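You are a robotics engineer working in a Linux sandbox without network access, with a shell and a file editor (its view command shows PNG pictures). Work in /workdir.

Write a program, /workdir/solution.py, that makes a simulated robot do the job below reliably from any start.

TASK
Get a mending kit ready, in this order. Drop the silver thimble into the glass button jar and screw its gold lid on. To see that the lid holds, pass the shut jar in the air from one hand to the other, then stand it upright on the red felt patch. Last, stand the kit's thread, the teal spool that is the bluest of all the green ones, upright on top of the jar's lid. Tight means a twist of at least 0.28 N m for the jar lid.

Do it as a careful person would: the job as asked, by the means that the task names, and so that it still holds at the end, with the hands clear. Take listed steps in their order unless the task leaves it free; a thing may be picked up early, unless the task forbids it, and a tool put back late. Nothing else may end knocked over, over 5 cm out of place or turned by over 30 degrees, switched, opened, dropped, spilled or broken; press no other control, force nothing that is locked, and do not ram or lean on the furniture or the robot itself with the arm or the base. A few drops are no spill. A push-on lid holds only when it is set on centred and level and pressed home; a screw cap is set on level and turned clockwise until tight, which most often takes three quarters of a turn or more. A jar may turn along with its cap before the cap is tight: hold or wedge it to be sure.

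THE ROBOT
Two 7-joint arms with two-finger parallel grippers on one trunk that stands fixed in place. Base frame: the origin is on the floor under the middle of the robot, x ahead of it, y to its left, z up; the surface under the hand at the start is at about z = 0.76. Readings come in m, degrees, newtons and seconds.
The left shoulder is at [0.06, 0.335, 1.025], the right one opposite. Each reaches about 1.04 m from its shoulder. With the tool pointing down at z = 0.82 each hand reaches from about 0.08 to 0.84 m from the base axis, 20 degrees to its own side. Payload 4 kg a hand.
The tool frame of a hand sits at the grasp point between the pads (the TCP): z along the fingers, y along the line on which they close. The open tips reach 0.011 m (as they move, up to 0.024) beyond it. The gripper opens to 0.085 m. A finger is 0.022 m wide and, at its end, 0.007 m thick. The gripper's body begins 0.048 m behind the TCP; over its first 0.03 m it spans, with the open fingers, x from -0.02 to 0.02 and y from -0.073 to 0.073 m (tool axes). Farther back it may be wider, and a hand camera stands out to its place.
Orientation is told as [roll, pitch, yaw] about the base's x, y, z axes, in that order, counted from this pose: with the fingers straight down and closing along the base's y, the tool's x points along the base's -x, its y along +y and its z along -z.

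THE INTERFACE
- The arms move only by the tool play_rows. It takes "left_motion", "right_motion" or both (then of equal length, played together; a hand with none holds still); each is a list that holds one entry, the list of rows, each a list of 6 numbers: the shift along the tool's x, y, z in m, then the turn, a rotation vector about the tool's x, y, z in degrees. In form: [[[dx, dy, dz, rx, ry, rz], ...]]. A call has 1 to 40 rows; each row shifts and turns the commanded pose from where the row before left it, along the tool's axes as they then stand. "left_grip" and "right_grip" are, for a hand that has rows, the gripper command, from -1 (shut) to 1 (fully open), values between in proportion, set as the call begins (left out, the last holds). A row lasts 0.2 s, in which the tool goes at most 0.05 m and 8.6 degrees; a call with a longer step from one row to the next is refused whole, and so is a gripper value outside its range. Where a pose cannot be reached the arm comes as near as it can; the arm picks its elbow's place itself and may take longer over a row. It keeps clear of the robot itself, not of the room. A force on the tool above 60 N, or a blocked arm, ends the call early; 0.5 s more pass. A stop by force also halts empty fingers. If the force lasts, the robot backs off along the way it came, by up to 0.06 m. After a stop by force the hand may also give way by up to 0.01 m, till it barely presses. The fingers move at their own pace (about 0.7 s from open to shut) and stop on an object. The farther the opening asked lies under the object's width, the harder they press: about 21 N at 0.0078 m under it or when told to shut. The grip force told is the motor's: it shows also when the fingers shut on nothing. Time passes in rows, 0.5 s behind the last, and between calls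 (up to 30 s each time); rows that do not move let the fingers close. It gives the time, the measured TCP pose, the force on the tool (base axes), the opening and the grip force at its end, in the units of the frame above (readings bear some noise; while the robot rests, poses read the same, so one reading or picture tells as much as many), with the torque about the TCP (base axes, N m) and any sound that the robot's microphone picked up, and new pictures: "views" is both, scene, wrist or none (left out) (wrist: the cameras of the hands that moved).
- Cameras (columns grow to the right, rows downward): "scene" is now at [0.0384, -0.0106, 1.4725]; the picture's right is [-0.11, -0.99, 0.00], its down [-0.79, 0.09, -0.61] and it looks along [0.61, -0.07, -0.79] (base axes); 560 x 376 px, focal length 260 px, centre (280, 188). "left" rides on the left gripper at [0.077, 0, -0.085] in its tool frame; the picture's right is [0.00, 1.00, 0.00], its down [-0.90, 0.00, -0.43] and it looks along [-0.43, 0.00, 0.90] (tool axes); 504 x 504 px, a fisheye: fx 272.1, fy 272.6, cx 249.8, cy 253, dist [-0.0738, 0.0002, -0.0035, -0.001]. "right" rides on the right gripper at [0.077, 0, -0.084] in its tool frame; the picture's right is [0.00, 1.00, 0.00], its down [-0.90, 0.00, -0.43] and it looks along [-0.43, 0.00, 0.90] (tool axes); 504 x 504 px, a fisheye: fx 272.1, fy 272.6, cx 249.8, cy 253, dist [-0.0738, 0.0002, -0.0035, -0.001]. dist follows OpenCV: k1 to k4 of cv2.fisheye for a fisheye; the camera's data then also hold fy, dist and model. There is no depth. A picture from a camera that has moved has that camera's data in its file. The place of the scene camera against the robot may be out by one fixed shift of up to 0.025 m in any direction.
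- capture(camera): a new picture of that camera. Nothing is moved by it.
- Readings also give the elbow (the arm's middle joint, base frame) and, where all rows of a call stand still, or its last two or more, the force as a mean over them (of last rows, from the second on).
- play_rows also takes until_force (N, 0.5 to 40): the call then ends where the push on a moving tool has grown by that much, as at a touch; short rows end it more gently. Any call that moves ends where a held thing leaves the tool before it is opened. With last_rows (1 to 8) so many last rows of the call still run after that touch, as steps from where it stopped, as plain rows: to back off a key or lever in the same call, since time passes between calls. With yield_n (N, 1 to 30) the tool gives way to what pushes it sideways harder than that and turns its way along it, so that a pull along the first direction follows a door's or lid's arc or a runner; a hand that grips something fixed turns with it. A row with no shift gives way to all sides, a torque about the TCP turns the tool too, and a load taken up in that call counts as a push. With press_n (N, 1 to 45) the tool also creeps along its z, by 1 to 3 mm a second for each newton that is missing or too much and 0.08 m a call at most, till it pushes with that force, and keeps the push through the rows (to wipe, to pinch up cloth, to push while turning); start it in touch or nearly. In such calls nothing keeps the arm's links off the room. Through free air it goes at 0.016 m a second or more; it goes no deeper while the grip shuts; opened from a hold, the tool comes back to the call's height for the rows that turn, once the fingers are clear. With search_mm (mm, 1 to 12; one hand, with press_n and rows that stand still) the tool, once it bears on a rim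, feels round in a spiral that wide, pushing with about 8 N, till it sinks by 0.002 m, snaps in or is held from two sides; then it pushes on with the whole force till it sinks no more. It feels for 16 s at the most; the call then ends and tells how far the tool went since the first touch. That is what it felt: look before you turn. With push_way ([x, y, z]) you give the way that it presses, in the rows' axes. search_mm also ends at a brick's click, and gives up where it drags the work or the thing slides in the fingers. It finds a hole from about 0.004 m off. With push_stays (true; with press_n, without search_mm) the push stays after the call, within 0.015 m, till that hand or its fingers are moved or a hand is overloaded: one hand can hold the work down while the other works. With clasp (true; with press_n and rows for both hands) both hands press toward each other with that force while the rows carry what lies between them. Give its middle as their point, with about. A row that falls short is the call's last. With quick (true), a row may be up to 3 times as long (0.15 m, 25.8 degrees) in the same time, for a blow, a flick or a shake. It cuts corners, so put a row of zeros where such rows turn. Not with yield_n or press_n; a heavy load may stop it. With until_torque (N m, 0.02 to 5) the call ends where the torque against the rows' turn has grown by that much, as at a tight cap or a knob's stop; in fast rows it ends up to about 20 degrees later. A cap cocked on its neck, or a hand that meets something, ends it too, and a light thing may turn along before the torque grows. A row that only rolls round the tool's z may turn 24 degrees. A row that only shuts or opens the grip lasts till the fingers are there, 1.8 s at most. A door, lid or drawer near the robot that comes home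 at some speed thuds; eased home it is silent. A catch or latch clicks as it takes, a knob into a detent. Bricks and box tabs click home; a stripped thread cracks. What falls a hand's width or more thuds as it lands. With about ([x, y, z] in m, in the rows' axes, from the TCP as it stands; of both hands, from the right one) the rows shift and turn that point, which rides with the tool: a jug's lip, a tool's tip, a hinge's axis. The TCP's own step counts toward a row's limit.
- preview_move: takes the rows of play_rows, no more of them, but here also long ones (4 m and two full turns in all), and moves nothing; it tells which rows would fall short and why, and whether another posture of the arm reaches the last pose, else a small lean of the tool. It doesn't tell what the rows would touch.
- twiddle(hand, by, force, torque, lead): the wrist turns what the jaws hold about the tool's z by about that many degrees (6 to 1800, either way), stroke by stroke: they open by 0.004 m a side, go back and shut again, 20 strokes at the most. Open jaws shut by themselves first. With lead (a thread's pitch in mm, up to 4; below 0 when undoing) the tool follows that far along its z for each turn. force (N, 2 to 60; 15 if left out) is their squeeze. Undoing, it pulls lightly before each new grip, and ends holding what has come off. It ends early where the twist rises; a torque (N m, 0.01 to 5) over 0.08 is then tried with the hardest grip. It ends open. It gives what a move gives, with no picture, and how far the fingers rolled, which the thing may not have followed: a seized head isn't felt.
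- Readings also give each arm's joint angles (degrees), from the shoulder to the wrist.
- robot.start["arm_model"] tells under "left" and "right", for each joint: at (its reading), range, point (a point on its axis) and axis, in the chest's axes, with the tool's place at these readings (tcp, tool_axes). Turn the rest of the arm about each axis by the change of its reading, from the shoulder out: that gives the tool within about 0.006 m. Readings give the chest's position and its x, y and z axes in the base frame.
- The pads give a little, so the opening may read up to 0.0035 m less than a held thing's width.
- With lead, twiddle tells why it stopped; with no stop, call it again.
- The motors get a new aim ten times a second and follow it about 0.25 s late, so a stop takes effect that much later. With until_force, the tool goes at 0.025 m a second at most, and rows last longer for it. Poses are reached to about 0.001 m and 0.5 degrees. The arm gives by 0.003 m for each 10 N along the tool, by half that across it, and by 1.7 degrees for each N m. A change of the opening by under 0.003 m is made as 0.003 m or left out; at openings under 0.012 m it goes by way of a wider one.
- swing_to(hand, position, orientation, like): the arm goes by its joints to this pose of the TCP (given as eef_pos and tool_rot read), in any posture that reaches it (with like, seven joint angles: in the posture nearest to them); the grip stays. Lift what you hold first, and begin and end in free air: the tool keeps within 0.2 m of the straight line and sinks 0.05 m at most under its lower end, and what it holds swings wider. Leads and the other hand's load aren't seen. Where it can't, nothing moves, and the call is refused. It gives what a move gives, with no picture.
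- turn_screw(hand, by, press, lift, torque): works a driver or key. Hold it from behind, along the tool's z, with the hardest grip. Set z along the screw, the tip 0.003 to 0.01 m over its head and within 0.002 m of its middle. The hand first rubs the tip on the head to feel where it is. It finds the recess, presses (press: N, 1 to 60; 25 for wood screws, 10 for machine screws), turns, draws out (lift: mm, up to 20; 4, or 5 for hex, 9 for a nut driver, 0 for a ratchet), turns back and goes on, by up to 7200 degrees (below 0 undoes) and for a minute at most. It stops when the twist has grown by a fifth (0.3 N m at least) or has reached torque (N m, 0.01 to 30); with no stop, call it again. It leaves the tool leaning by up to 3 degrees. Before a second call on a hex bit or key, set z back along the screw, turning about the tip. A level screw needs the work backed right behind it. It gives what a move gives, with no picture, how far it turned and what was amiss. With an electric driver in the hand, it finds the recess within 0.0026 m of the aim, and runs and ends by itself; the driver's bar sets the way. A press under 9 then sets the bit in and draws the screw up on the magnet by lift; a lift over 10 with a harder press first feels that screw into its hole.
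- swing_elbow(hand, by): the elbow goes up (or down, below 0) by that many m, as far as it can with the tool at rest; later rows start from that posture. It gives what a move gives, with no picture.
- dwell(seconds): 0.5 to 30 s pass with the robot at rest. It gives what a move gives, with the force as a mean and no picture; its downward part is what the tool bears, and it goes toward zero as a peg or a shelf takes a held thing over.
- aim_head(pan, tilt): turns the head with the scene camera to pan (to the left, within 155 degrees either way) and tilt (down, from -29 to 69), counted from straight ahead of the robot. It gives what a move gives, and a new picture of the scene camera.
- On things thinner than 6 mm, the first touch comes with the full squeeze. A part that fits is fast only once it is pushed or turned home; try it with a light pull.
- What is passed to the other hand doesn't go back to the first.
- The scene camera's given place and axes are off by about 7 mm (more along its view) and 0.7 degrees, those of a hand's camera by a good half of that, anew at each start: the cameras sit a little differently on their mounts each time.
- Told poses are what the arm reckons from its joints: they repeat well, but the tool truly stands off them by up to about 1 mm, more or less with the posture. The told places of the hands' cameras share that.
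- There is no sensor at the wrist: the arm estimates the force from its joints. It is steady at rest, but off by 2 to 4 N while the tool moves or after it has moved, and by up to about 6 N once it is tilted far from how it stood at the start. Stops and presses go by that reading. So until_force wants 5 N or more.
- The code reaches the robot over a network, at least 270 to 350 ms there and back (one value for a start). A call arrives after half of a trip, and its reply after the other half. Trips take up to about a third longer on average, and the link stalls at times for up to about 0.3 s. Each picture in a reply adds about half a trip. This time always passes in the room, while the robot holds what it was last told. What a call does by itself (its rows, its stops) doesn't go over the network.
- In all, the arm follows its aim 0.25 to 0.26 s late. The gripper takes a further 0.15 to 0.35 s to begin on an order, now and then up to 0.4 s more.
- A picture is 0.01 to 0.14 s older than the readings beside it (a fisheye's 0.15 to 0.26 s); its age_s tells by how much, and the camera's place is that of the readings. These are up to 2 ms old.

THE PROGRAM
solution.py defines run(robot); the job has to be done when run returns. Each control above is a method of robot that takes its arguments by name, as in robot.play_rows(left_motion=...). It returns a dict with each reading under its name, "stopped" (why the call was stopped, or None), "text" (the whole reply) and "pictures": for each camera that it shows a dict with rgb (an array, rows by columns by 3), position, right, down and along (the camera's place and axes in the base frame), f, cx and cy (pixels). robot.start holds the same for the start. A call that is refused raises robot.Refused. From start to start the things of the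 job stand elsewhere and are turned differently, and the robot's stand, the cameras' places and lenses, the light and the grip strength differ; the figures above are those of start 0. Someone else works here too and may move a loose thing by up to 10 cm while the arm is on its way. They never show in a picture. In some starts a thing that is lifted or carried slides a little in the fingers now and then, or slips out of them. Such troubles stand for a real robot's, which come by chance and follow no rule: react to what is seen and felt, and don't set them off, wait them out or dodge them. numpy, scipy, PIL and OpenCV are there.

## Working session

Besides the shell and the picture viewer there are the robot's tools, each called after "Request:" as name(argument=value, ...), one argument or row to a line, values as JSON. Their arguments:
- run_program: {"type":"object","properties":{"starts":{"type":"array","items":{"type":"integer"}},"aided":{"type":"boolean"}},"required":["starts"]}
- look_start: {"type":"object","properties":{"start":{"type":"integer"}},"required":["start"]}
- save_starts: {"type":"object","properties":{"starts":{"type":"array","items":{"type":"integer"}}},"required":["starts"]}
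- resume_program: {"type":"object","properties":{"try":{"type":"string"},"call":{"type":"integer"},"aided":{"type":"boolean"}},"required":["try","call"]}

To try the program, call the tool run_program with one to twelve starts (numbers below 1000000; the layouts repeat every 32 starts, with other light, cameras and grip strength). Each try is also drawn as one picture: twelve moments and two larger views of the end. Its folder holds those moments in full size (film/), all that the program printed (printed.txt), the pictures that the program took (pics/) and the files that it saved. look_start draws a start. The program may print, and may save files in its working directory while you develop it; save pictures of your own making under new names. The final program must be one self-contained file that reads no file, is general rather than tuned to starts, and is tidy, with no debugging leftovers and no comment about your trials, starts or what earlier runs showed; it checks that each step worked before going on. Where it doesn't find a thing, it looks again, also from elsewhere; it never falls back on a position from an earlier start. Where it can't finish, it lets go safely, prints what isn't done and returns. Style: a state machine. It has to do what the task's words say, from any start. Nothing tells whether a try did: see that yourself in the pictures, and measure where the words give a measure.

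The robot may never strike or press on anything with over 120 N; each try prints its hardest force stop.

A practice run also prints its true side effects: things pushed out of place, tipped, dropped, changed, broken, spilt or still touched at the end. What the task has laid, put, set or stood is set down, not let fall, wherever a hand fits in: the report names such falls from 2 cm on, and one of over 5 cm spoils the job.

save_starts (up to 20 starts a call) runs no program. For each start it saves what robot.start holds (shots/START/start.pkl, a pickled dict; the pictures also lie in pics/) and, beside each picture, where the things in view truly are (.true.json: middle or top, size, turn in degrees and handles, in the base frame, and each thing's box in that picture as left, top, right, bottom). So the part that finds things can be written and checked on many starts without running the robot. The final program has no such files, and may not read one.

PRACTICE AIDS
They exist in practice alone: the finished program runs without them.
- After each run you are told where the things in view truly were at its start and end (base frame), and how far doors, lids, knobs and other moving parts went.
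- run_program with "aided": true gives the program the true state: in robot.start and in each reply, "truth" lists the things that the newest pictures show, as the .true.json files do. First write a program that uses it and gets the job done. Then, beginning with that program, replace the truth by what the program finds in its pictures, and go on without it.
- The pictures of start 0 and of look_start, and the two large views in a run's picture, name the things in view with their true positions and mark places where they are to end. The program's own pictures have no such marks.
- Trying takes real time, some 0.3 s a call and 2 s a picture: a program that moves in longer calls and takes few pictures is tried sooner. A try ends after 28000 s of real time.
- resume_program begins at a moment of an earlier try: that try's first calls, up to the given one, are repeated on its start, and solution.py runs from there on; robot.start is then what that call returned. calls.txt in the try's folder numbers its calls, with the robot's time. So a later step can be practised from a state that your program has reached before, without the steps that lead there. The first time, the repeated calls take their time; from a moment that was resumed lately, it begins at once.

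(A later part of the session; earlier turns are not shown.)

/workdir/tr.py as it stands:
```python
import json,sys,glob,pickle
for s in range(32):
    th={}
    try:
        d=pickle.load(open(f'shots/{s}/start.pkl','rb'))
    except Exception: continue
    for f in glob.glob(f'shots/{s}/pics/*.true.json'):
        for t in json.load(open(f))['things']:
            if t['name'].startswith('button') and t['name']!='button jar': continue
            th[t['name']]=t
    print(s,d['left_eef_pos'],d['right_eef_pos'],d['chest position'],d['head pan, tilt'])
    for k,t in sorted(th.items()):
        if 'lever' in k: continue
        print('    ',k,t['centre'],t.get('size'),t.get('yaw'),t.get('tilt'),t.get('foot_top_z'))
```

View /workdir/v/a.png

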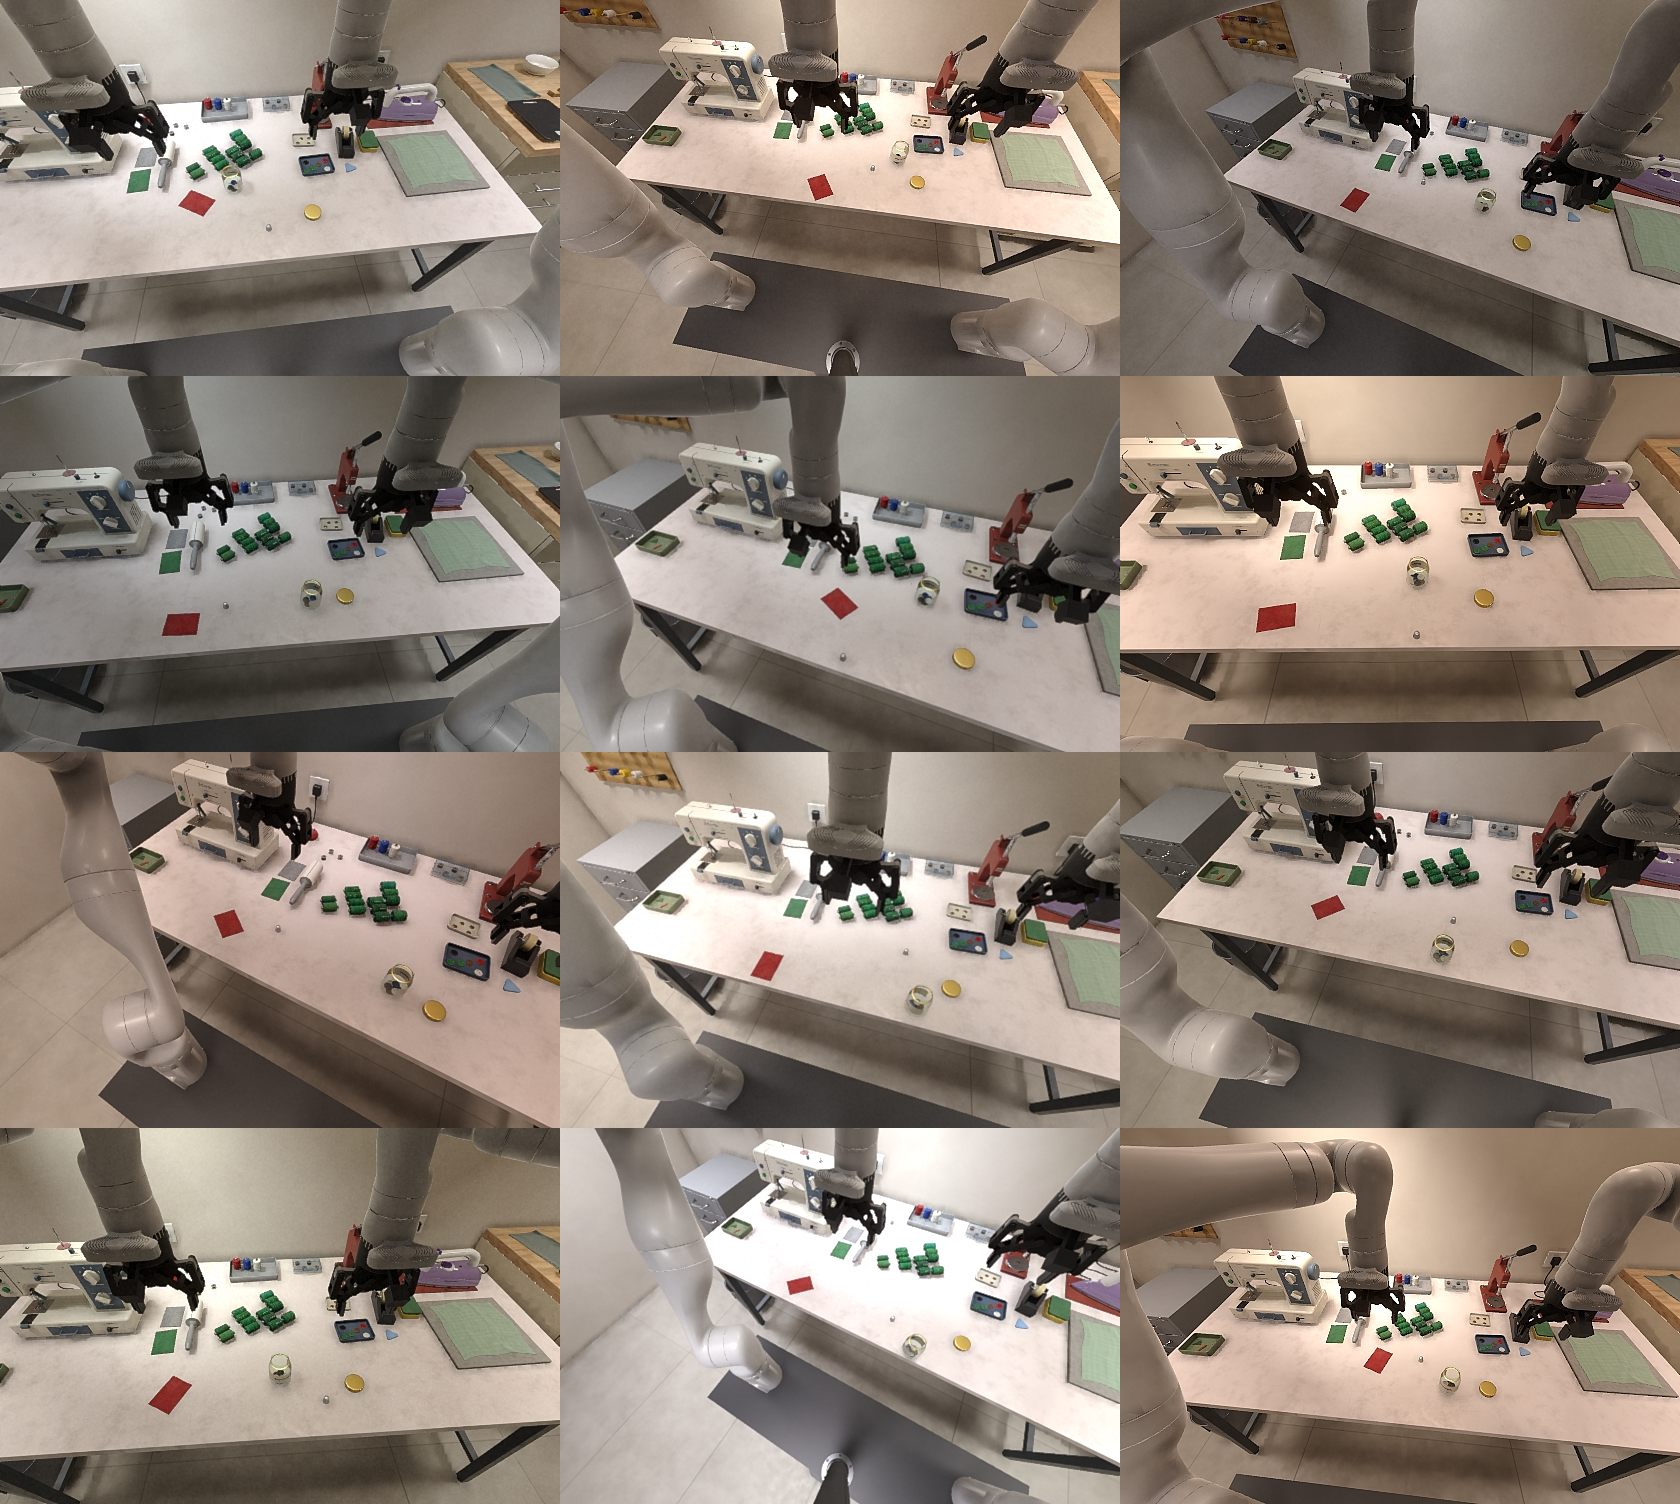

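Request:
save_starts(
  starts=[20,21,22,23,24,25,26,27,28,29,30,31],
)

```text
shots/20: start.pkl, pics/000_scene.true.json, pics/000_right.true.json, pics/000_left.true.json
shots/21: start.pkl, pics/000_scene.true.json, pics/000_right.true.json, pics/000_left.true.json
shots/22: start.pkl, pics/000_scene.true.json, pics/000_right.true.json, pics/000_left.true.json
shots/23: start.pkl, pics/000_scene.true.json, pics/000_right.true.json, pics/000_left.true.json
shots/24: start.pkl, pics/000_scene.true.json, pics/000_right.true.json, pics/000_left.true.json
shots/25: start.pkl, pics/000_scene.true.json, pics/000_right.true.json, pics/000_left.true.json
shots/26: start.pkl, pics/000_scene.true.json, pics/000_right.true.json, pics/000_left.true.json
shots/27: start.pkl, pics/000_scene.true.json, pics/000_right.true.json, pics/000_left.true.json
shots/28: start.pkl, pics/000_scene.true.json, pics/000_right.true.json, pics/000_left.true.json
shots/29: start.pkl, pics/000_scene.true.json, pics/000_right.true.json, pics/000_left.true.json
shots/30: start.pkl, pics/000_scene.true.json, pics/000_right.true.json, pics/000_left.true.json
shots/31: start.pkl, pics/000_scene.true.json, pics/000_right.true.json, pics/000_left.true.json
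```

```bash
cd /workdir; python3 -c "
import cv2,numpy as np
a=cv2.imread('shots/0/pics/000_scene.png')[80:260,120:400]
b=cv2.imread('shots/5/pics/000_scene.png')[70:280,120:400]
cv2.imwrite('v/a.png',np.vstack([cv2.resize(x,None,fx=4,fy=4,interpolation=cv2.INTER_CUBIC) for x in (a,b)]))
a=cv2.imread('shots/3/pics/000_left.png');b=cv2.imread('shots/3/pics/000_right.png')
cv2.imwrite('v/b.png',np.hstack([cv2.resize(x,None,fx=2,fy=2,interpolation=cv2.INTER_CUBIC) for x in (a,b)]))
"
```

```text
(no output)
```

View /workdir/v/a.png

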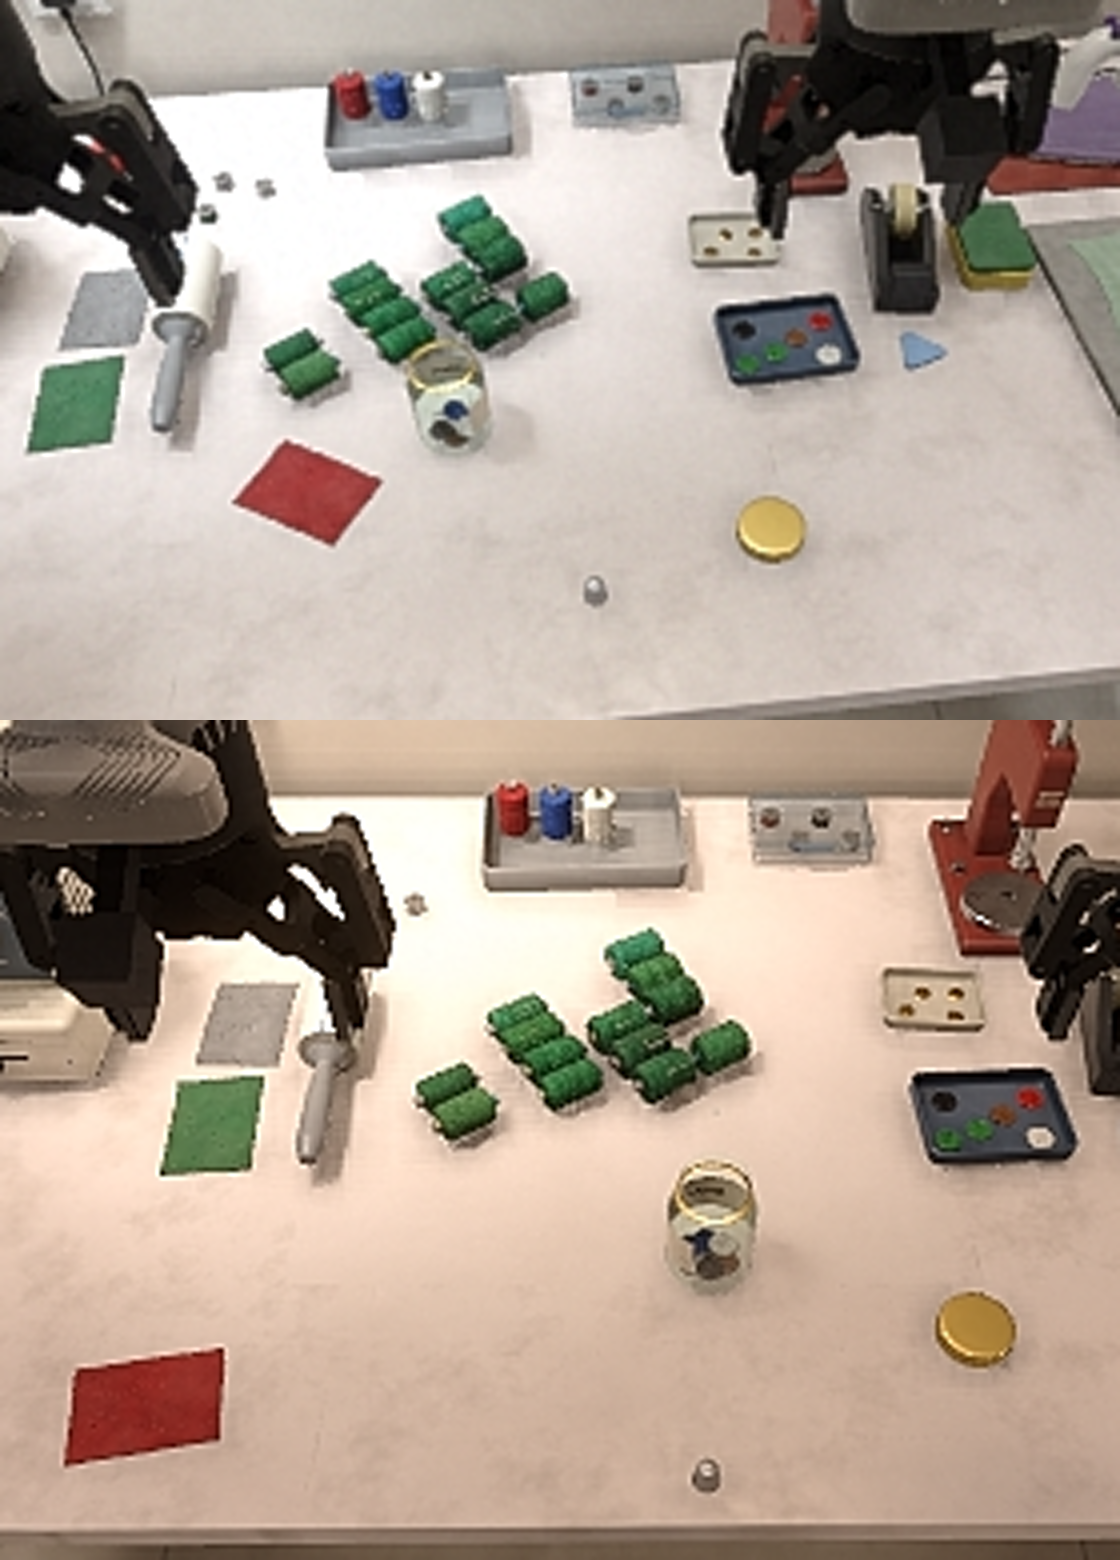

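View /workdir/v/b.png

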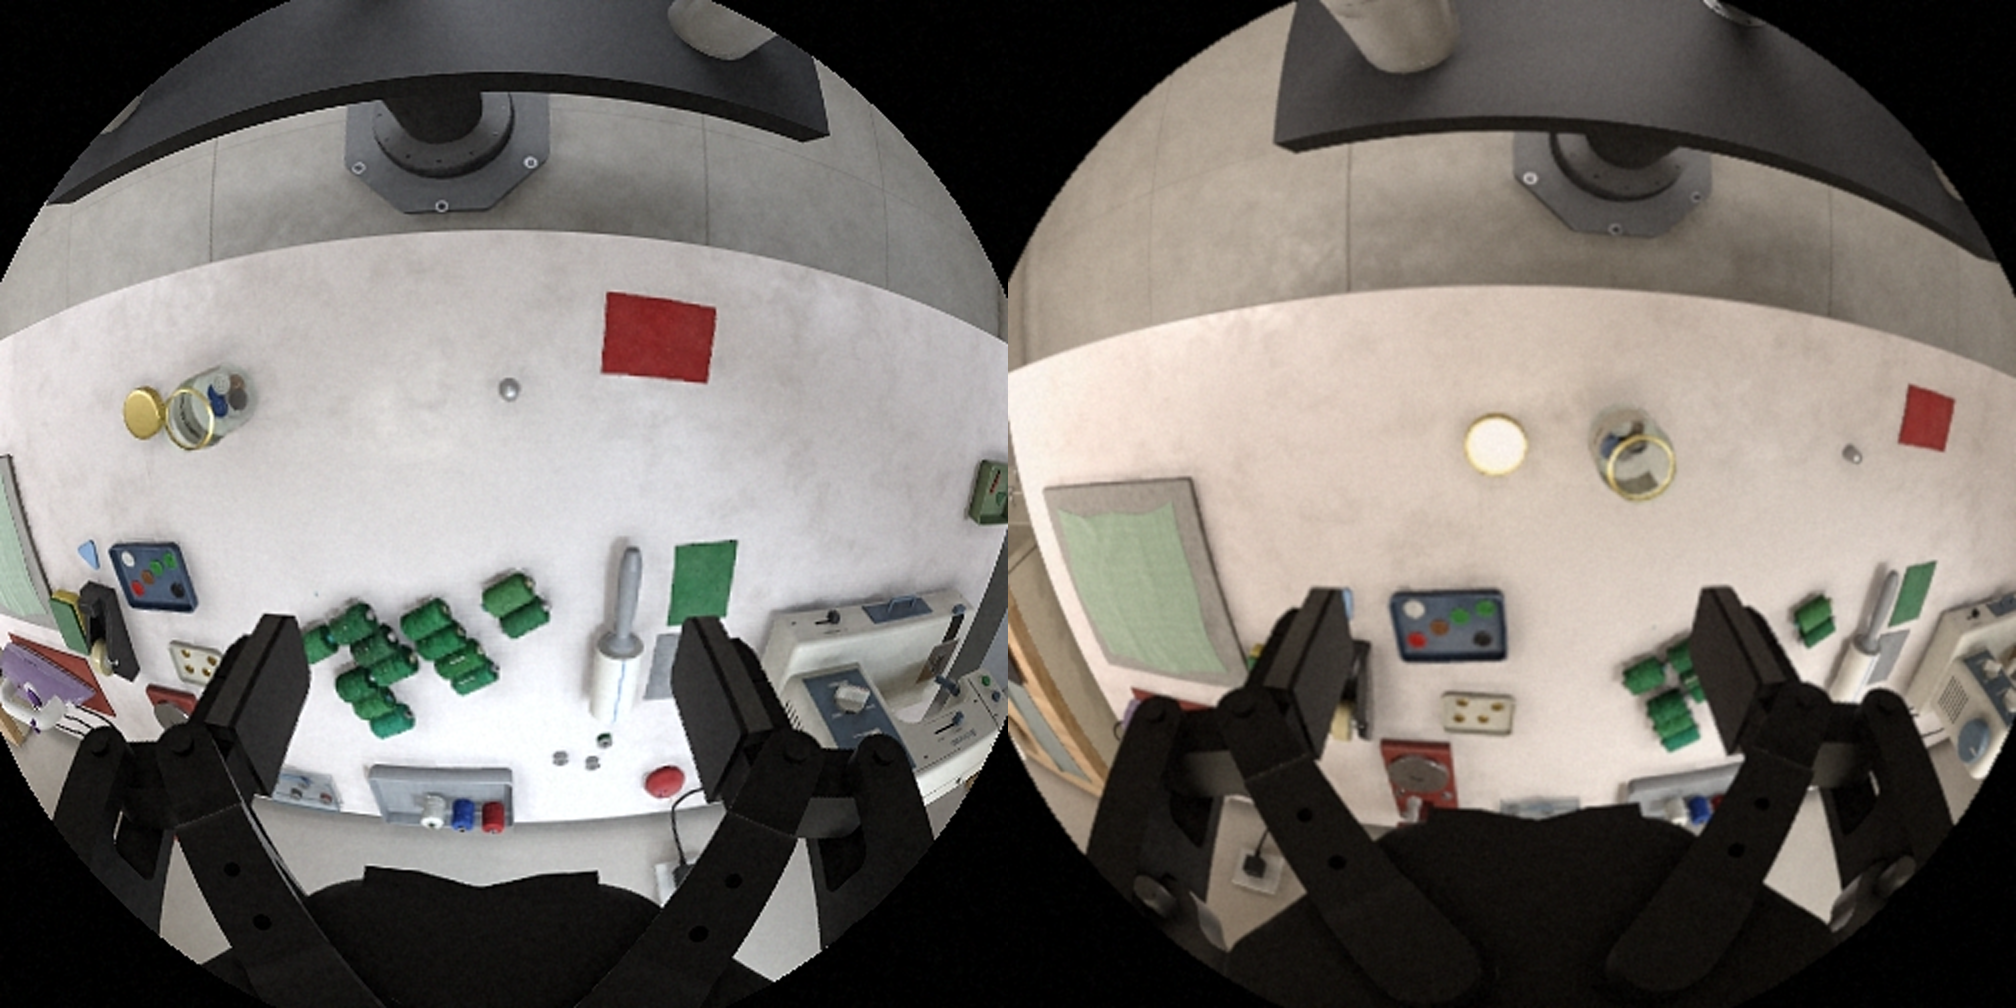

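```bash
cd /workdir; python3 tr.py | awk '/^20 /{p=1} p' | grep -E "^[0-9]|button jar|felt|lid|thimble|  thread" | cut -c1-60 | paste - - - - - - | sed 's/\[0\.0[0-9]*, 0\.[0-9]*,[^\t]*//g; s/  */ /g'
cat > solution.py <<'E'
import numpy as np, time
def run(robot):
    print([a for a in dir(robot) if not a.startswith('_')])
    print(robot.start.keys())
    r=robot.aim_head(pan=0,tilt=50)
    print({k:v for k,v in r.items() if k not in('pictures','truth')})
    for t in r.get('truth',[]): print(t)
    r=robot.preview_move(right_motion=[[[-0.45,0.2,0.33,0,0,0]]])
    print(r)
    r=robot.preview_move(left_motion=[[[0,0,0,0,0,90],[0,0,0,0,0,90]]])
    print(r)
    r=robot.preview_move(left_motion=[[[0,0,0,0,0,-90],[0,0,0,0,0,-90]]])
    print(r)
    r=robot.play_rows(left_motion=[[[0,0,0.02,0,0,0]]*3],left_grip=0.0,views='wrist')
    print({k:v for k,v in r.items() if k not in('pictures','truth')}, r['pictures'].keys())
    r=robot.capture(camera='right')
    print({k:v for k,v in r.items() if k not in('pictures','truth')}, r['pictures'].keys())
E
```

```text
20 [0.3449, 0.1496, 1.1716] [0.4074, -0.2129, 1.1185] [0.000	 button jar [0.631, -0.05, 0.809] 	 felt patch [0.428, 0.04, 0.761] 	 jar lid [0.52, -0.25, 0.767] 	 thimble [0.647, 0.078, 0.771] 	 thread spool [0.908, -0.011, 0.778] 
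21 [0.4125, 0.2027, 1.161] [0.3556, -0.1212, 1.1666] [0.0, -	 button jar [0.501, -0.033, 0.809] 	 felt patch [0.439, 0.486, 0.761] 	 jar lid [0.47, -0.15, 0.767] 	 thimble [0.59, 0.283, 0.771] 	 thread spool [0.858, 0.089, 0.778] 
22 [0.4015, 0.2239, 1.0901] [0.4325, -0.1559, 1.1058] [-0.00	 button jar [0.427, 0.028, 0.809] 	 felt patch [0.434, 0.34, 0.761] 	 jar lid [0.47, -0.2, 0.767] 	 thimble [0.458, 0.096, 0.771] 	 thread spool [0.858, 0.039, 0.778] 
23 [0.446, 0.1116, 1.1291] [0.4439, -0.3131, 1.1188] [-0.000	 button jar [0.383, -0.114, 0.809] 	 felt patch [0.384, 0.079, 0.761] 	 jar lid [0.47, -0.2, 0.767] 	 thimble [0.503, 0.056, 0.771] 	 thread spool [0.858, 0.039, 0.778] 
24 [0.4036, 0.2217, 1.0995] [0.4384, -0.1384, 1.0863] [-0.00	 button jar [0.541, -0.016, 0.809] 	 felt patch [0.499, 0.444, 0.761] 	 jar lid [0.42, -0.15, 0.767] 	 thimble [0.345, 0.027, 0.771] 	 thread spool [0.808, 0.089, 0.778] 
25 [0.439, 0.3209, 1.1223] [0.4472, -0.1051, 1.0724] [-0.000	 button jar [0.493, 0.1, 0.809] 	 felt patch [0.564, 0.446, 0.761] 	 jar lid [0.52, -0.15, 0.767] 	 thimble [0.622, -0.023, 0.771] 	 thread spool [0.908, 0.089, 0.778] 
26 [0.358, 0.1157, 1.1562] [0.4204, -0.1868, 1.1532] [-0.000	 button jar [0.427, -0.104, 0.809] 	 felt patch [0.58, 0.41, 0.761] 	 jar lid [0.52, -0.2, 0.767] 	 thimble [0.575, -0.12, 0.771] 	 thread spool [0.908, 0.039, 0.778] 
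27 [0.3655, 0.0887, 1.1616] [0.4018, -0.2246, 1.126] [0.0, 0	 button jar [0.565, -0.159, 0.809] 	 felt patch [0.413, 0.215, 0.761] 	 jar lid [0.52, -0.25, 0.767] 	 thimble [0.488, -0.158, 0.771] 	 thread spool [0.908, -0.011, 0.778] 
28 [0.3821, 0.2564, 1.1731] [0.4391, -0.1353, 1.1121] [0.0, 	 button jar [0.619, 0.019, 0.809] 	 felt patch [0.427, 0.48, 0.761] 	 jar lid [0.52, -0.15, 0.767] 	 thimble [0.39, 0.213, 0.771] 	 thread spool [0.908, 0.089, 0.778] 
29 [0.3724, 0.0525, 1.168] [0.3816, -0.2569, 1.1329] [-0.0, 	 button jar [0.421, -0.243, 0.809] 	 felt patch [0.445, 0.276, 0.761] 	 jar lid [0.52, -0.25, 0.767] 	 thimble [0.497, 0.076, 0.771] 	 thread spool [0.908, -0.011, 0.778] 
30 [0.4138, 0.1998, 1.1644] [0.3572, -0.1162, 1.1693] [-0.0,	 button jar [0.517, -0.022, 0.809] 	 felt patch [0.474, 0.296, 0.761] 	 jar lid [0.52, -0.2, 0.767] 	 thimble [0.53, 0.049, 0.771] 	 thread spool [0.908, 0.039, 0.778] 
31 [0.4943, 0.3858, 1.0721] [0.3762, -0.017, 1.0903] [-0.0, 	 button jar [0.407, 0.136, 0.809] 	 felt patch [0.671, 0.435, 0.761] 	 jar lid [0.47, -0.15, 0.767] 	 thimble [0.414, 0.046, 0.771] 	 thread spool [0.858, 0.089, 0.778] 
```

Request:
run_program(
  starts=[0],
  aided=true,
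)

```text
start 0: the program ran to its end; ended at 5 s after 6 calls; force stops 0; side effects: none; picture: runs/004_start0/film.png
truly, at the start (base frame, m): thimble middle [0.43, -0.006, 0.771], turned 147.0 degrees; button jar middle [0.606, 0.101, 0.809], turned 63.0 degrees; felt patch middle [0.552, 0.223, 0.761], turned -32.0 degrees; thread spool middle [0.858, 0.089, 0.778], turned 31.0 degrees; jar lid middle [0.47, -0.15, 0.767], turned -90.0 degrees; button middle [0.647, -0.162, 0.766], turned -90.0 degrees; button middle [0.658, -0.189, 0.766], turned -40.0 degrees; button middle [0.649, -0.237, 0.766], turned 10.0 degrees; button tray middle [0.67, -0.2, 0.769], turned -87.0 degrees; button middle [0.599, 0.112, 0.769], turned -177.0 degrees; button middle [0.674, -0.212, 0.766], turned 110.0 degrees; button middle [0.689, -0.166, 0.766], turned 60.0 degrees; button middle [0.6, 0.089, 0.769], turned -137.0 degrees; snap press lever middle [0.862, -0.26, 1.07], turned to -0.0 degrees (shut 0.0, open 32.0)
truly, at the end (base frame, m): thimble middle [0.43, -0.006, 0.771], turned 147.0 degrees; button jar middle [0.606, 0.101, 0.809], turned 63.0 degrees; felt patch middle [0.552, 0.223, 0.761], turned -32.0 degrees; thread spool middle [0.858, 0.089, 0.778], turned 31.0 degrees; jar lid middle [0.47, -0.15, 0.767], turned -90.0 degrees; button middle [0.599, 0.112, 0.769], turned -177.0 degrees; button middle [0.592, 0.1, 0.766], turned 103.0 degrees; button middle [0.6, 0.089, 0.769], turned -137.0 degrees; moss green thread spool middle [0.668, 0.228, 0.775], turned 34.0 degrees; button middle [0.647, -0.162, 0.766], turned -90.0 degrees; forest green thread spool middle [0.696, 0.245, 0.775], turned 33.0 degrees; button middle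 [0.658, -0.189, 0.766], turned -40.0 degrees; button middle [0.649, -0.237, 0.766], turned 10.0 degrees; lint roller middle [0.719, 0.346, 0.785], turned 1.0 degrees; button tray middle [0.67, -0.2, 0.769], turned -87.0 degrees; forest green thread spool middle [0.701, 0.144, 0.775], turned 33.0 degrees
truly, parts that move: snap press lever turns from 0 (shut) to 32 (open) degrees: -0 at the start, -0 to -0 on the way, -0 at the end
], 'yaw': -177.0, 'tilt': 0, 'foot_top_z': [0.768, 0.771]}, {'name': 'button', 'centre': [0.674, -0.212, 0.766], 'size': [0.022, 0.021, 0.004], 'yaw': 110.0, 'tilt': 0, 'foot_top_z': [0.764, 0.768]}, {'name': 'button', 'centre': [0.689, -0.166, 0.766], 'size': [0.022, 0.021, 0.004], 'yaw': 60.0, 'tilt': 0, 'foot_top_z': [0.764, 0.768]}, {'name': 'button', 'centre': [0.6, 0.089, 0.769], 'size': [0.022, 0.021, 0.004], 'yaw': -137.0, 'tilt': 0, 'foot_top_z': [0.768, 0.771]}, {'name': 'snap press lever', 'centre': [0.862, -0.26, 1.07], 'handles': [[0.83, -0.26, 1.094]], 'moves': 'turns', 'axis': [0.0, -1.0, 0.0], 'pivot': [0.995, -0.26, 0.97], 'now': -0.0, 'shut_open': [0.0, 32.0]}], 'pictures': {}}
{'stopped': None, 'text': "time_s: 4.3\nleft_eef_pos: [0.4013, 0.2242, 1.0837]\nleft_tool_rot: [0.1, 0.2, 0.0]\nleft_wrist_force: [1.5, -0.3, -0.6]\nleft_wrist_torque: [-0.01, 0.22, -0.12]\nleft_grip_width: 0.0424\nleft_finger_force: 0.1\nleft_joint angles: [0.7, 7.5, -18.8, 92.0, 2.4, 81.2, 160.3]\nleft_elbow: [0.113, 0.335, 1.442]\nright_eef_pos: [0.433, -0.1563, 1.1286]\nright_tool_rot: [0.0, 0.0, -0.1]\nright_wrist_force: [-0.1, 0.0, 0.0]\nright_wrist_torque: [-0.01, 0.02, 0.04]\nright_grip_width: 0.0852\nright_finger_force: 0.0\nright_joint angles: [-1.4, 16.8, -37.2, 75.0, 10.1, 91.5, 145.4]\nright_elbow: [0.1771, -0.3392, 1.429]\nleft joints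 allow a turn about the tool's z of: [10.0, -340.0]\nchest position: [-0.0, -0.0001, 1.0248]\nchest axes: [[1.0, 0.0, 0.0], [0.0, 1.0, 0.0], [0.0, 0.0, 1.0]]\nhead pan, tilt: [-0.1, 50.1]", 'time_s': 4.3, 'left_eef_pos': [0.4013, 0.2242, 1.0837], 'left_tool_rot': [0.1, 0.2, 0.0], 'left_wrist_force': [1.5, -0.3, -0.6], 'left_wrist_torque': [-0.01, 0.22, -0.12], 'left_grip_width': 0.0424, 'left_finger_force': 0.1, 'left_joint angles': [0.7, 7.5, -18.8, 92.0, 2.4, 81.2, 160.3], 'left_elbow': [0.113, 0.335, 1.442], 'right_eef_pos': [0.433, -0.1563, 1.1286], 'right_tool_rot': [0.0, 0.0, -0.1], 'right_wrist_force': [-0.1, 0.0, 0.0], 'right_wrist_torque': [-0.01, 0.02, 0.04], 'right_grip_width': 0.0852, 'right_finger_force': 0.0, 'right_joint angles': [-1.4, 16.8, -37.2, 75.0, 10.1, 91.5, 145.4], 'right_elbow': [0.1771, -0.3392, 1.429], "left joints allow a turn about the tool's z of": [10.0, -340.0], 'chest position': [-0.0, -0.0001, 1.0248], 'chest axes': [[1.0, 0.0, 0.0], [0.0, 1.0, 0.0], [0.0, 0.0, 1.0]], 'head pan, tilt': [-0.1, 50.1]} dict_keys(['left'])
{'stopped': None, 'text': 'taken', 'taken': ''} dict_keys(['right'])
```

```bash
cd /workdir; ls runs/004_start0 runs/004_start0/*/; cat runs/004_start0/calls.txt; cut -c1-900 runs/004_start0/printed.txt | grep -v "^{'name': 'button'," | head -30
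```

```text
runs/004_start0:
calls.txt
film
film.png
pics
printed.txt
solution.py

runs/004_start0/film/:
00_0s.png
01_0s.png
02_0s.png
03_1s.png
04_1s.png
05_1s.png
06_1s.png
07_1s.png
08_1s.png
09_5s.png
10_5s.png
11_5s.png

runs/004_start0/pics/:
000_left.json
000_left.png
000_right.json
000_right.png
000_scene.json
000_scene.png
001_scene.json
001_scene.png
005_left.json
005_left.png
006_right.json
006_right.png
1 1.3 s aim_head
2 1.8 s preview_move
3 2.1 s preview_move
4 2.4 s preview_move
5 4.3 s play_rows
6 4.8 s capture
['Refused', 'start']
dict_keys(['stopped', 'text', 'time_s', 'left_eef_pos', 'left_tool_rot', 'left_wrist_force', 'left_wrist_torque', 'left_grip_width', 'left_finger_force', 'left_joint angles', 'left_elbow', 'right_eef_pos', 'right_tool_rot', 'right_wrist_force', 'right_wrist_torque', 'right_grip_width', 'right_finger_force', 'right_joint angles', 'right_elbow', 'chest position', 'chest axes', 'head pan, tilt', 'truth', 'pictures', 'arm_model'])
{'stopped': None, 'text': 'time_s: 1.3\nleft_eef_pos: [0.4012, 0.2244, 1.144]\nleft_tool_rot: [0.0, 0.0, 0.0]\nleft_wrist_force: [0.0, 0.0, 0.0]\nleft_wrist_torque: [0.0, 0.0, 0.0]\nleft_grip_width: 0.0852\nleft_finger_force: 0.0\nleft_joint angles: [0.9, 6.7, -18.7, 81.8, 2.1, 91.9, 160.6]\nleft_elbow: [0.1069, 0.3351, 1.443]\nright_eef_pos: [0.433, -0.1562, 1.1286]\nright_tool_rot: [0.0, 0.0, -0.1]\nright_wrist_force: [0.1, 0.1, 0.1]\nright_wrist_torque: [-0.02, 0.04, 0.02]\nright_grip_width: 0.0852\nright_finger_force: 0.1\nright_joint angles: [-1.3, 16.8, -37.2, 75.0, 10.1, 91.5, 145.4]\nright_elbow: [0.1782, -0.339, 1.429]\nchest position: [-0.0, -0.0001, 1.0248]\nchest axes: [[1.0, 0.0, 0.0], [0.0, 1.0, 0.0], [0.0, 0.0, 1.0]]\nhead pan, tilt: [-0.1, 50.1]', 'time_s': 1.3, 'left_eef_pos': [0.4012,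 0.2244, 1.144], 'left_tool_rot': [0.0, 0.0, 0.0], 'left_wrist_force': [0.0, 0.0, 0.0],
{'name': 'thimble', 'centre': [0.43, -0.006, 0.771], 'size': [0.019, 0.019, 0.022], 'yaw': 147.0, 'tilt': 0, 'foot_top_z': [0.76, 0.782]}
{'name': 'button jar', 'centre': [0.606, 0.101, 0.809], 'size': [0.064, 0.064, 0.098], 'yaw': 63.0, 'tilt': 0, 'foot_top_z': [0.76, 0.858]}
{'name': 'felt patch', 'centre': [0.552, 0.223, 0.761], 'size': [0.073, 0.101, 0.003], 'yaw': -32.0, 'tilt': 0, 'foot_top_z': [0.76, 0.763]}
{'name': 'thread spool', 'centre': [0.858, 0.089, 0.778], 'size': [0.035, 0.035, 0.056], 'yaw': 31.0, 'tilt': 90, 'foot_top_z': [0.76, 0.795]}
{'name': 'jar lid', 'centre': [0.47, -0.15, 0.767], 'size': [0.054, 0.054, 0.015], 'yaw': -90.0, 'tilt': 0, 'foot_top_z': [0.76, 0.775]}
{'name': 'button tray', 'centre': [0.67, -0.2, 0.769], 'size': [0.12, 0.09, 0.018], 'yaw': -87.0, 'tilt': 0, 'foot_top_z': [0.76, 0.778]}
{'name': 'snap press lever', 'centre': [0.862, -0.26, 1.07], 'handles': [[0.83, -0.26, 1.094]], 'moves': 'turns', 'axis': [0.0, -1.0, 0.0], 'pivot': [0.995, -0.26, 0.97], 'now': -0.0, 'shut_open': [0.0, 32.0]}
{'stopped': None, 'text': 'right hand would fall short: row 1 (row 1: joint 4 at its end (1 is at the shoulder); short by 0.24 m and 0.0 degrees; no clear posture reaches the last pose from here)', 'right hand would fall short': 'row 1 (row 1: joint 4 at its end (1 is at the shoulder); short by 0.24 m and 0.0 degrees; no clear posture reaches the last pose from here)', 'truth': [{'name': 'thimble', 'centre': [0.43, -0.006, 0.771], 'size': [0.019, 0.019, 0.022], 'yaw': 147.0, 'tilt': 0, 'foot_top_z': [0.76, 0.782]}, {'name': 'button jar', 'centre': [0.606, 0.101, 0.809], 'size': [0.064, 0.064, 0.098], 'yaw': 63.0, 'tilt': 0, 'foot_top_z': [0.76, 0.858]}, {'name':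 'felt patch', 'centre': [0.552, 0.223, 0.761], 'size': [0.073, 0.101, 0.003], 'yaw': -32.0, 'tilt': 0, 'foot_top_z': [0.76, 0.763]}, {'name': 'thread spool', 'centre': [0.858, 0.089, 0.778], 'size': [0.035, 0.035, 0.056], 'yaw': 
{'stopped': None, 'text': 'left hand would fall short: row 1, 2 (row 1: joint 6, 7 at its end (1 is at the shoulder); short by 0.001 m and 20.0 degrees; another posture of the arm reaches the last pose)', 'left hand would fall short': 'row 1, 2 (row 1: joint 6, 7 at its end (1 is at the shoulder); short by 0.001 m and 20.0 degrees; another posture of the arm reaches the last pose)', 'truth': [{'name': 'thimble', 'centre': [0.43, -0.006, 0.771], 'size': [0.019, 0.019, 0.022], 'yaw': 147.0, 'tilt': 0, 'foot_top_z': [0.76, 0.782]}, {'name': 'button jar', 'centre': [0.606, 0.101, 0.809], 'size': [0.064, 0.064, 0.098], 'yaw': 63.0, 'tilt': 0, 'foot_top_z': [0.76, 0.858]}, {'name': 'felt patch', 'centre': [0.552, 0.223, 0.761], 'size': [0.073, 0.101, 0.003], 'yaw': -32.0, 'tilt': 0, 'foot_top_z': [0.76, 0.763]}, {'name': 'thread spool', 'centre': [0.858, 0.089, 0.778], 'size': [0.035, 0.035, 0
{'stopped': None, 'text': 'every row is in reach', 'every row is in reach': '', 'truth': [{'name': 'thimble', 'centre': [0.43, -0.006, 0.771], 'size': [0.019, 0.019, 0.022], 'yaw': 147.0, 'tilt': 0, 'foot_top_z': [0.76, 0.782]}, {'name': 'button jar', 'centre': [0.606, 0.101, 0.809], 'size': [0.064, 0.064, 0.098], 'yaw': 63.0, 'tilt': 0, 'foot_top_z': [0.76, 0.858]}, {'name': 'felt patch', 'centre': [0.552, 0.223, 0.761], 'size': [0.073, 0.101, 0.003], 'yaw': -32.0, 'tilt': 0, 'foot_top_z': [0.76, 0.763]}, {'name': 'thread spool', 'centre': [0.858, 0.089, 0.778], 'size': [0.035, 0.035, 0.056], 'yaw': 31.0, 'tilt': 90, 'foot_top_z': [0.76, 0.795]}, {'name': 'jar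 lid', 'centre': [0.47, -0.15, 0.767], 'size': [0.054, 0.054, 0.015], 'yaw': -90.0, 'tilt': 0, 'foot_top_z': [0.76, 0.775]}, {'name': 'button', 'centre': [0.647, -0.162, 0.766], 'size': [0.022, 0.021, 0.004], 'yaw': -90.0, 'tilt': 
{'stopped': None, 'text': "time_s: 4.3\nleft_eef_pos: [0.4013, 0.2242, 1.0837]\nleft_tool_rot: [0.1, 0.2, 0.0]\nleft_wrist_force: [1.5, -0.3, -0.6]\nleft_wrist_torque: [-0.01, 0.22, -0.12]\nleft_grip_width: 0.0424\nleft_finger_force: 0.1\nleft_joint angles: [0.7, 7.5, -18.8, 92.0, 2.4, 81.2, 160.3]\nleft_elbow: [0.113, 0.335, 1.442]\nright_eef_pos: [0.433, -0.1563, 1.1286]\nright_tool_rot: [0.0, 0.0, -0.1]\nright_wrist_force: [-0.1, 0.0, 0.0]\nright_wrist_torque: [-0.01, 0.02, 0.04]\nright_grip_width: 0.0852\nright_finger_force: 0.0\nright_joint angles: [-1.4, 16.8, -37.2, 75.0, 10.1, 91.5, 145.4]\nright_elbow: [0.1771, -0.3392, 1.429]\nleft joints allow a turn about the tool's z of: [10.0, -340.0]\nchest position: [-0.0, -0.0001, 1.0248]\nchest axes: [[1.0, 0.0, 0.0], [0.0, 1.0, 0.0], [0.0, 0.0, 1.0]]\nhead pan, tilt: [-0.1, 50.1]", 'time_s': 4.3, 'left_eef_pos': [0.4013, 0.2242, 1.0837
{'stopped': None, 'text': 'taken', 'taken': ''} dict_keys(['right'])
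```

```bash
cd /workdir; cat > kin.py <<'E'
import numpy as np, pickle
from scipy.spatial.transform import Rotation as Rot
from scipy.optimize import least_squares
d=pickle.load(open('shots/0/start.pkl','rb'))
AM=d['arm_model']; CH=np.array(d['chest position'])
def rod(a,t):
    K=np.array([[0,-a[2],a[1]],[a[2],0,-a[0]],[-a[1],a[0],0]]);return np.eye(3)+np.sin(t)*K+(1-np.cos(t))*K@K
def fk(h,q):
    m=AM[h];R=np.eye(3);t=np.zeros(3);pts=[]
    for i in range(7):
        p=np.array(m['point'][i]);a=np.array(m['axis'][i]);a=a/np.linalg.norm(a)
        pts.append(R@p+t+CH)
        Ri=rod(a,np.radians(q[i]-m['at'][i]));t=t+R@(p-Ri@p);R=R@Ri
    return R@np.array(m['tcp'])+t+CH,R@np.array(m['tool_axes']).T,pts
def ori(az,tilt,roll=0):
    a,t=np.radians([az,tilt])
    z=np.array([np.sin(t)*np.cos(a),np.sin(t)*np.sin(a),-np.cos(t)]);x=np.array([np.cos(t)*np.cos(a),np.cos(t)*np.sin(a),np.sin(t)])
    return np.array([x,np.cross(z,x),z]).T@rod([0,0,1],np.radians(roll))
def ik(h,p,R,q0=None):
    m=AM[h];rg=np.array(m['range']);q0=np.array(q0 if q0 is not None else [0,15,0,80,0,80,0.])
    def f(q):
        pp,RR,pts=fk(h,q)
        return np.r_[(pp-p)*1000,Rot.from_matrix(RR@R.T).as_rotvec()*300,q[2]*0.003, q[6]*0.001]
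    best=None
    for q5 in (0,70,-70):
      for q6 in (60,-40):
        qq=q0.copy();qq[4]=q5;qq[5]=q6
        r=least_squares(f,qq,bounds=(rg[:,0]+3,rg[:,1]-3),max_nfev=60)
        e=np.linalg.norm(r.fun[:6])
        if best is None or r.cost<best[2]: best=(r.x,e,r.cost)
    return best[:2]
if __name__=='__main__':
    np.set_printoptions(precision=0,suppress=True,linewidth=200)
    for P in [(0.36,-0.05),(0.42,-0.24),(0.63,-0.12),(0.6,0.1),(0.41,0.136),(0.4,0.32),(0.43,0.48),(0.67,0.435),(0.58,0.41)]:
        for az in (-90,-60,-30,0,45):
            q,e=ik('left',np.r_[P,0.80],ori(az,77))
            print(P,az,q,round(e,1))
    for P in [(0.908,0.089),(0.908,-0.011),(0.808,0.089),(0.95,0.15)]:
        for t in (20,30,40,50,60):
            q,e=ik('right',np.r_[P,0.785],ori(31,t))
            print('R',P,t,q,round(e,1))
E
python3 kin.py
```

```text
(0.36, -0.05) -90 [ 14.  69.  -1. 126.  73. -81.  15.] 0.0
(0.36, -0.05) -60 [-20. 123. -62. 142.  23. -69. 107.] 5.2
(0.36, -0.05) -30 [  78.   75.   -2.  138.  -49. -101.  -24.] 0.0
(0.36, -0.05) 0 [ 90.  68.  -0. 114. -90. -77.  -2.] 0.0
(0.36, -0.05) 45 [  81.   77.   -1.   66. -127. -100.   29.] 0.0
(0.42, -0.24) -90 [ 33.  69.  -6. 101.  58. -67.  -6.] 0.0
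(0.42, -0.24) -60 [ 55.  68.  -1. 115.   4. -80.   1.] 0.0
(0.42, -0.24) -30 [ 77.  68.   0. 105. -48. -72.   5.] 0.0
(0.42, -0.24) 0 [ 82.  75.  -3.  73. -89. -78.  33.] 0.0
(0.42, -0.24) 45 [  84.  101.  116.    5.  -47.  113. -108.] 56.3
(0.63, -0.12) -90 [ 14.  76.  -1.  69.  87. -70. -36.] 0.0
(0.63, -0.12) -60 [ 23.  69.  -1.  99.  39. -67.  -7.] 0.0
(0.63, -0.12) -30 [ 44.  68.   0. 105. -14. -70.   2.] 0.0
(0.63, -0.12) 0 [ 60.  71.   2.  85. -67. -65.  21.] 0.0
(0.63, -0.12) 45 [  65.  102.  116.    5.  -42.  100. -103.] 23.7
(0.6, 0.1) -90 [ -7.  73.   0.  80. 102. -82. -27.] 0.0
(0.6, 0.1) -60 [ -7.  68.  -3. 112.  66. -75.   1.] 0.0
(0.6, 0.1) -30 [ 16.  70.   1. 129.  14. -96.   4.] 0.0
(0.6, 0.1) 0 [ 43.  69.  -1. 123. -42. -86.  -7.] 0.0
(0.6, 0.1) 45 [  53.   73.   -1.   79. -103.  -83.   28.] 0.0
(0.41, 0.136) -90 [-17.  68.  -0. 116. 106. -76.   4.] 0.0
(0.41, 0.136) -60 [-26.  79.  -7. 141.  72. -78.  42.] 0.0
(0.41, 0.136) -30 [-35. 123. -30. 142.  59. -96.  88.] 55.2
(0.41, 0.136) 0 [  57.   84.  -20.  142.  -71. -114.  -32.] 2.8
(0.41, 0.136) 45 [  71.   68.   -0.  105. -117.  -80.    6.] 0.0
(0.4, 0.32) -90 [-40.  68.   0. 101. 132. -84.  -8.] 0.0
(0.4, 0.32) -60 [-54.  69.  -1. 125. 110. -71.  14.] 0.0
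(0.4, 0.32) -30 [-117.  118.  -53.  142.  -38.  -13.  172.] 20.2
(0.4, 0.32) 0 [  60.  123.    6.  142.  -79. -114.  -83.] 72.3
(0.4, 0.32) 45 [ 58.  73.  -3. 135. -97. -74. -29.] 0.0
(0.43, 0.48) -90 [ -48.   76.    5.   70.  137. -106.  -19.] 0.0
(0.43, 0.48) -60 [-68.  70.  -9.  97. 129. -78. -16.] 0.0
(0.43, 0.48) -30 [-70.  69.  -0. 124.  97. -75.  14.] 0.0
(0.43, 0.48) 0 [-127.  123.  -57.  142.   -0.  -28.  134.] 18.8
(0.43, 0.48) 45 [   9.   87.  -14.  142.  -68. -114.  -36.] 20.6
(0.67, 0.435) -90 [ -35.  102.  -59.    5.  172. -114.  -67.] 11.2
(0.67, 0.435) -60 [-38.  76.   2.  69. 103. -85. -34.] 0.0
(0.67, 0.435) -30 [-37.  68.  -0. 104.  68. -74.  -7.] 0.0
(0.67, 0.435) 0 [-19.  69.   0. 123.  18. -89.   4.] 0.0
(0.67, 0.435) 45 [ 16.  68.   1. 108. -61. -75.   3.] 0.0
(0.58, 0.41) -90 [ -36.   82.    1.   52.  125. -106.  -37.] 0.0
(0.58, 0.41) -60 [-43.  70.   0.  90. 106. -82. -19.] 0.0
(0.58, 0.41) -30 [-42.  68.   0. 120.  70. -80.   8.] 0.0
(0.58, 0.41) 0 [ -23.   75.   -2.  138.   22. -108.   14.] 0.0
(0.58, 0.41) 45 [ 24.  68.   1. 122. -67. -80. -10.] 0.0
R (0.908, 0.089) 20 [  29.   88.  113.    5. -116.   64.    7.] 77.3
R (0.908, 0.089) 30 [  29.   89.  113.    5. -117.   58.    8.] 42.8
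R (0.908, 0.089) 40 [  28.   90.  113.    5. -118.   51.    9.] 10.0
R (0.908, 0.089) 50 [ 24.  81.  -1.  30. -12.  20.  16.] 0.0
R (0.908, 0.089) 60 [ 20.  80. -13.  43.  23.  -1.  -7.] 0.0
R (0.908, -0.011) 20 [  23.   87.  113.    5. -118.   69.   13.] 49.2
R (0.908, -0.011) 30 [  22.   88.  113.    5. -120.   63.   15.] 14.6
R (0.908, -0.011) 40 [ 17.  78.  -1.  30. -14.  34.  22.] 0.0
R (0.908, -0.011) 50 [ 13.  74. -13.  47. -16.  12.  35.] 0.0
R (0.908, -0.011) 60 [ 14.  74.  -6.  56.  52. -13. -39.] 0.0
R (0.808, 0.089) 20 [  32.   86.  113.    5. -114.   74.    3.] 12.9
R (0.808, 0.089) 30 [29. 73. -0. 34. -1. 43.  3.] 0.0
R (0.808, 0.089) 40 [28. 68. -1. 53. -3. 19.  5.] 0.0
R (0.808, 0.089) 50 [27. 67. -3. 65.  6. -2. -1.] 0.0
R (0.808, 0.089) 60 [ 28.  68.  -1.  73.   6. -21.  -4.] 0.0
R (0.95, 0.15) 20 [  31.   89.  113.    5. -115.   57.    5.] 126.1
R (0.95, 0.15) 30 [  31.   90.  113.    5. -116.   51.    5.] 93.1
R (0.95, 0.15) 40 [  31.   92.  113.    5. -117.   43.    6.] 62.3
R (0.95, 0.15) 50 [  31.   94.  113.    5. -119.   35.    8.] 34.8
R (0.95, 0.15) 60 [  31.   97.  113.    5. -123.   25.   11.] 12.3
```

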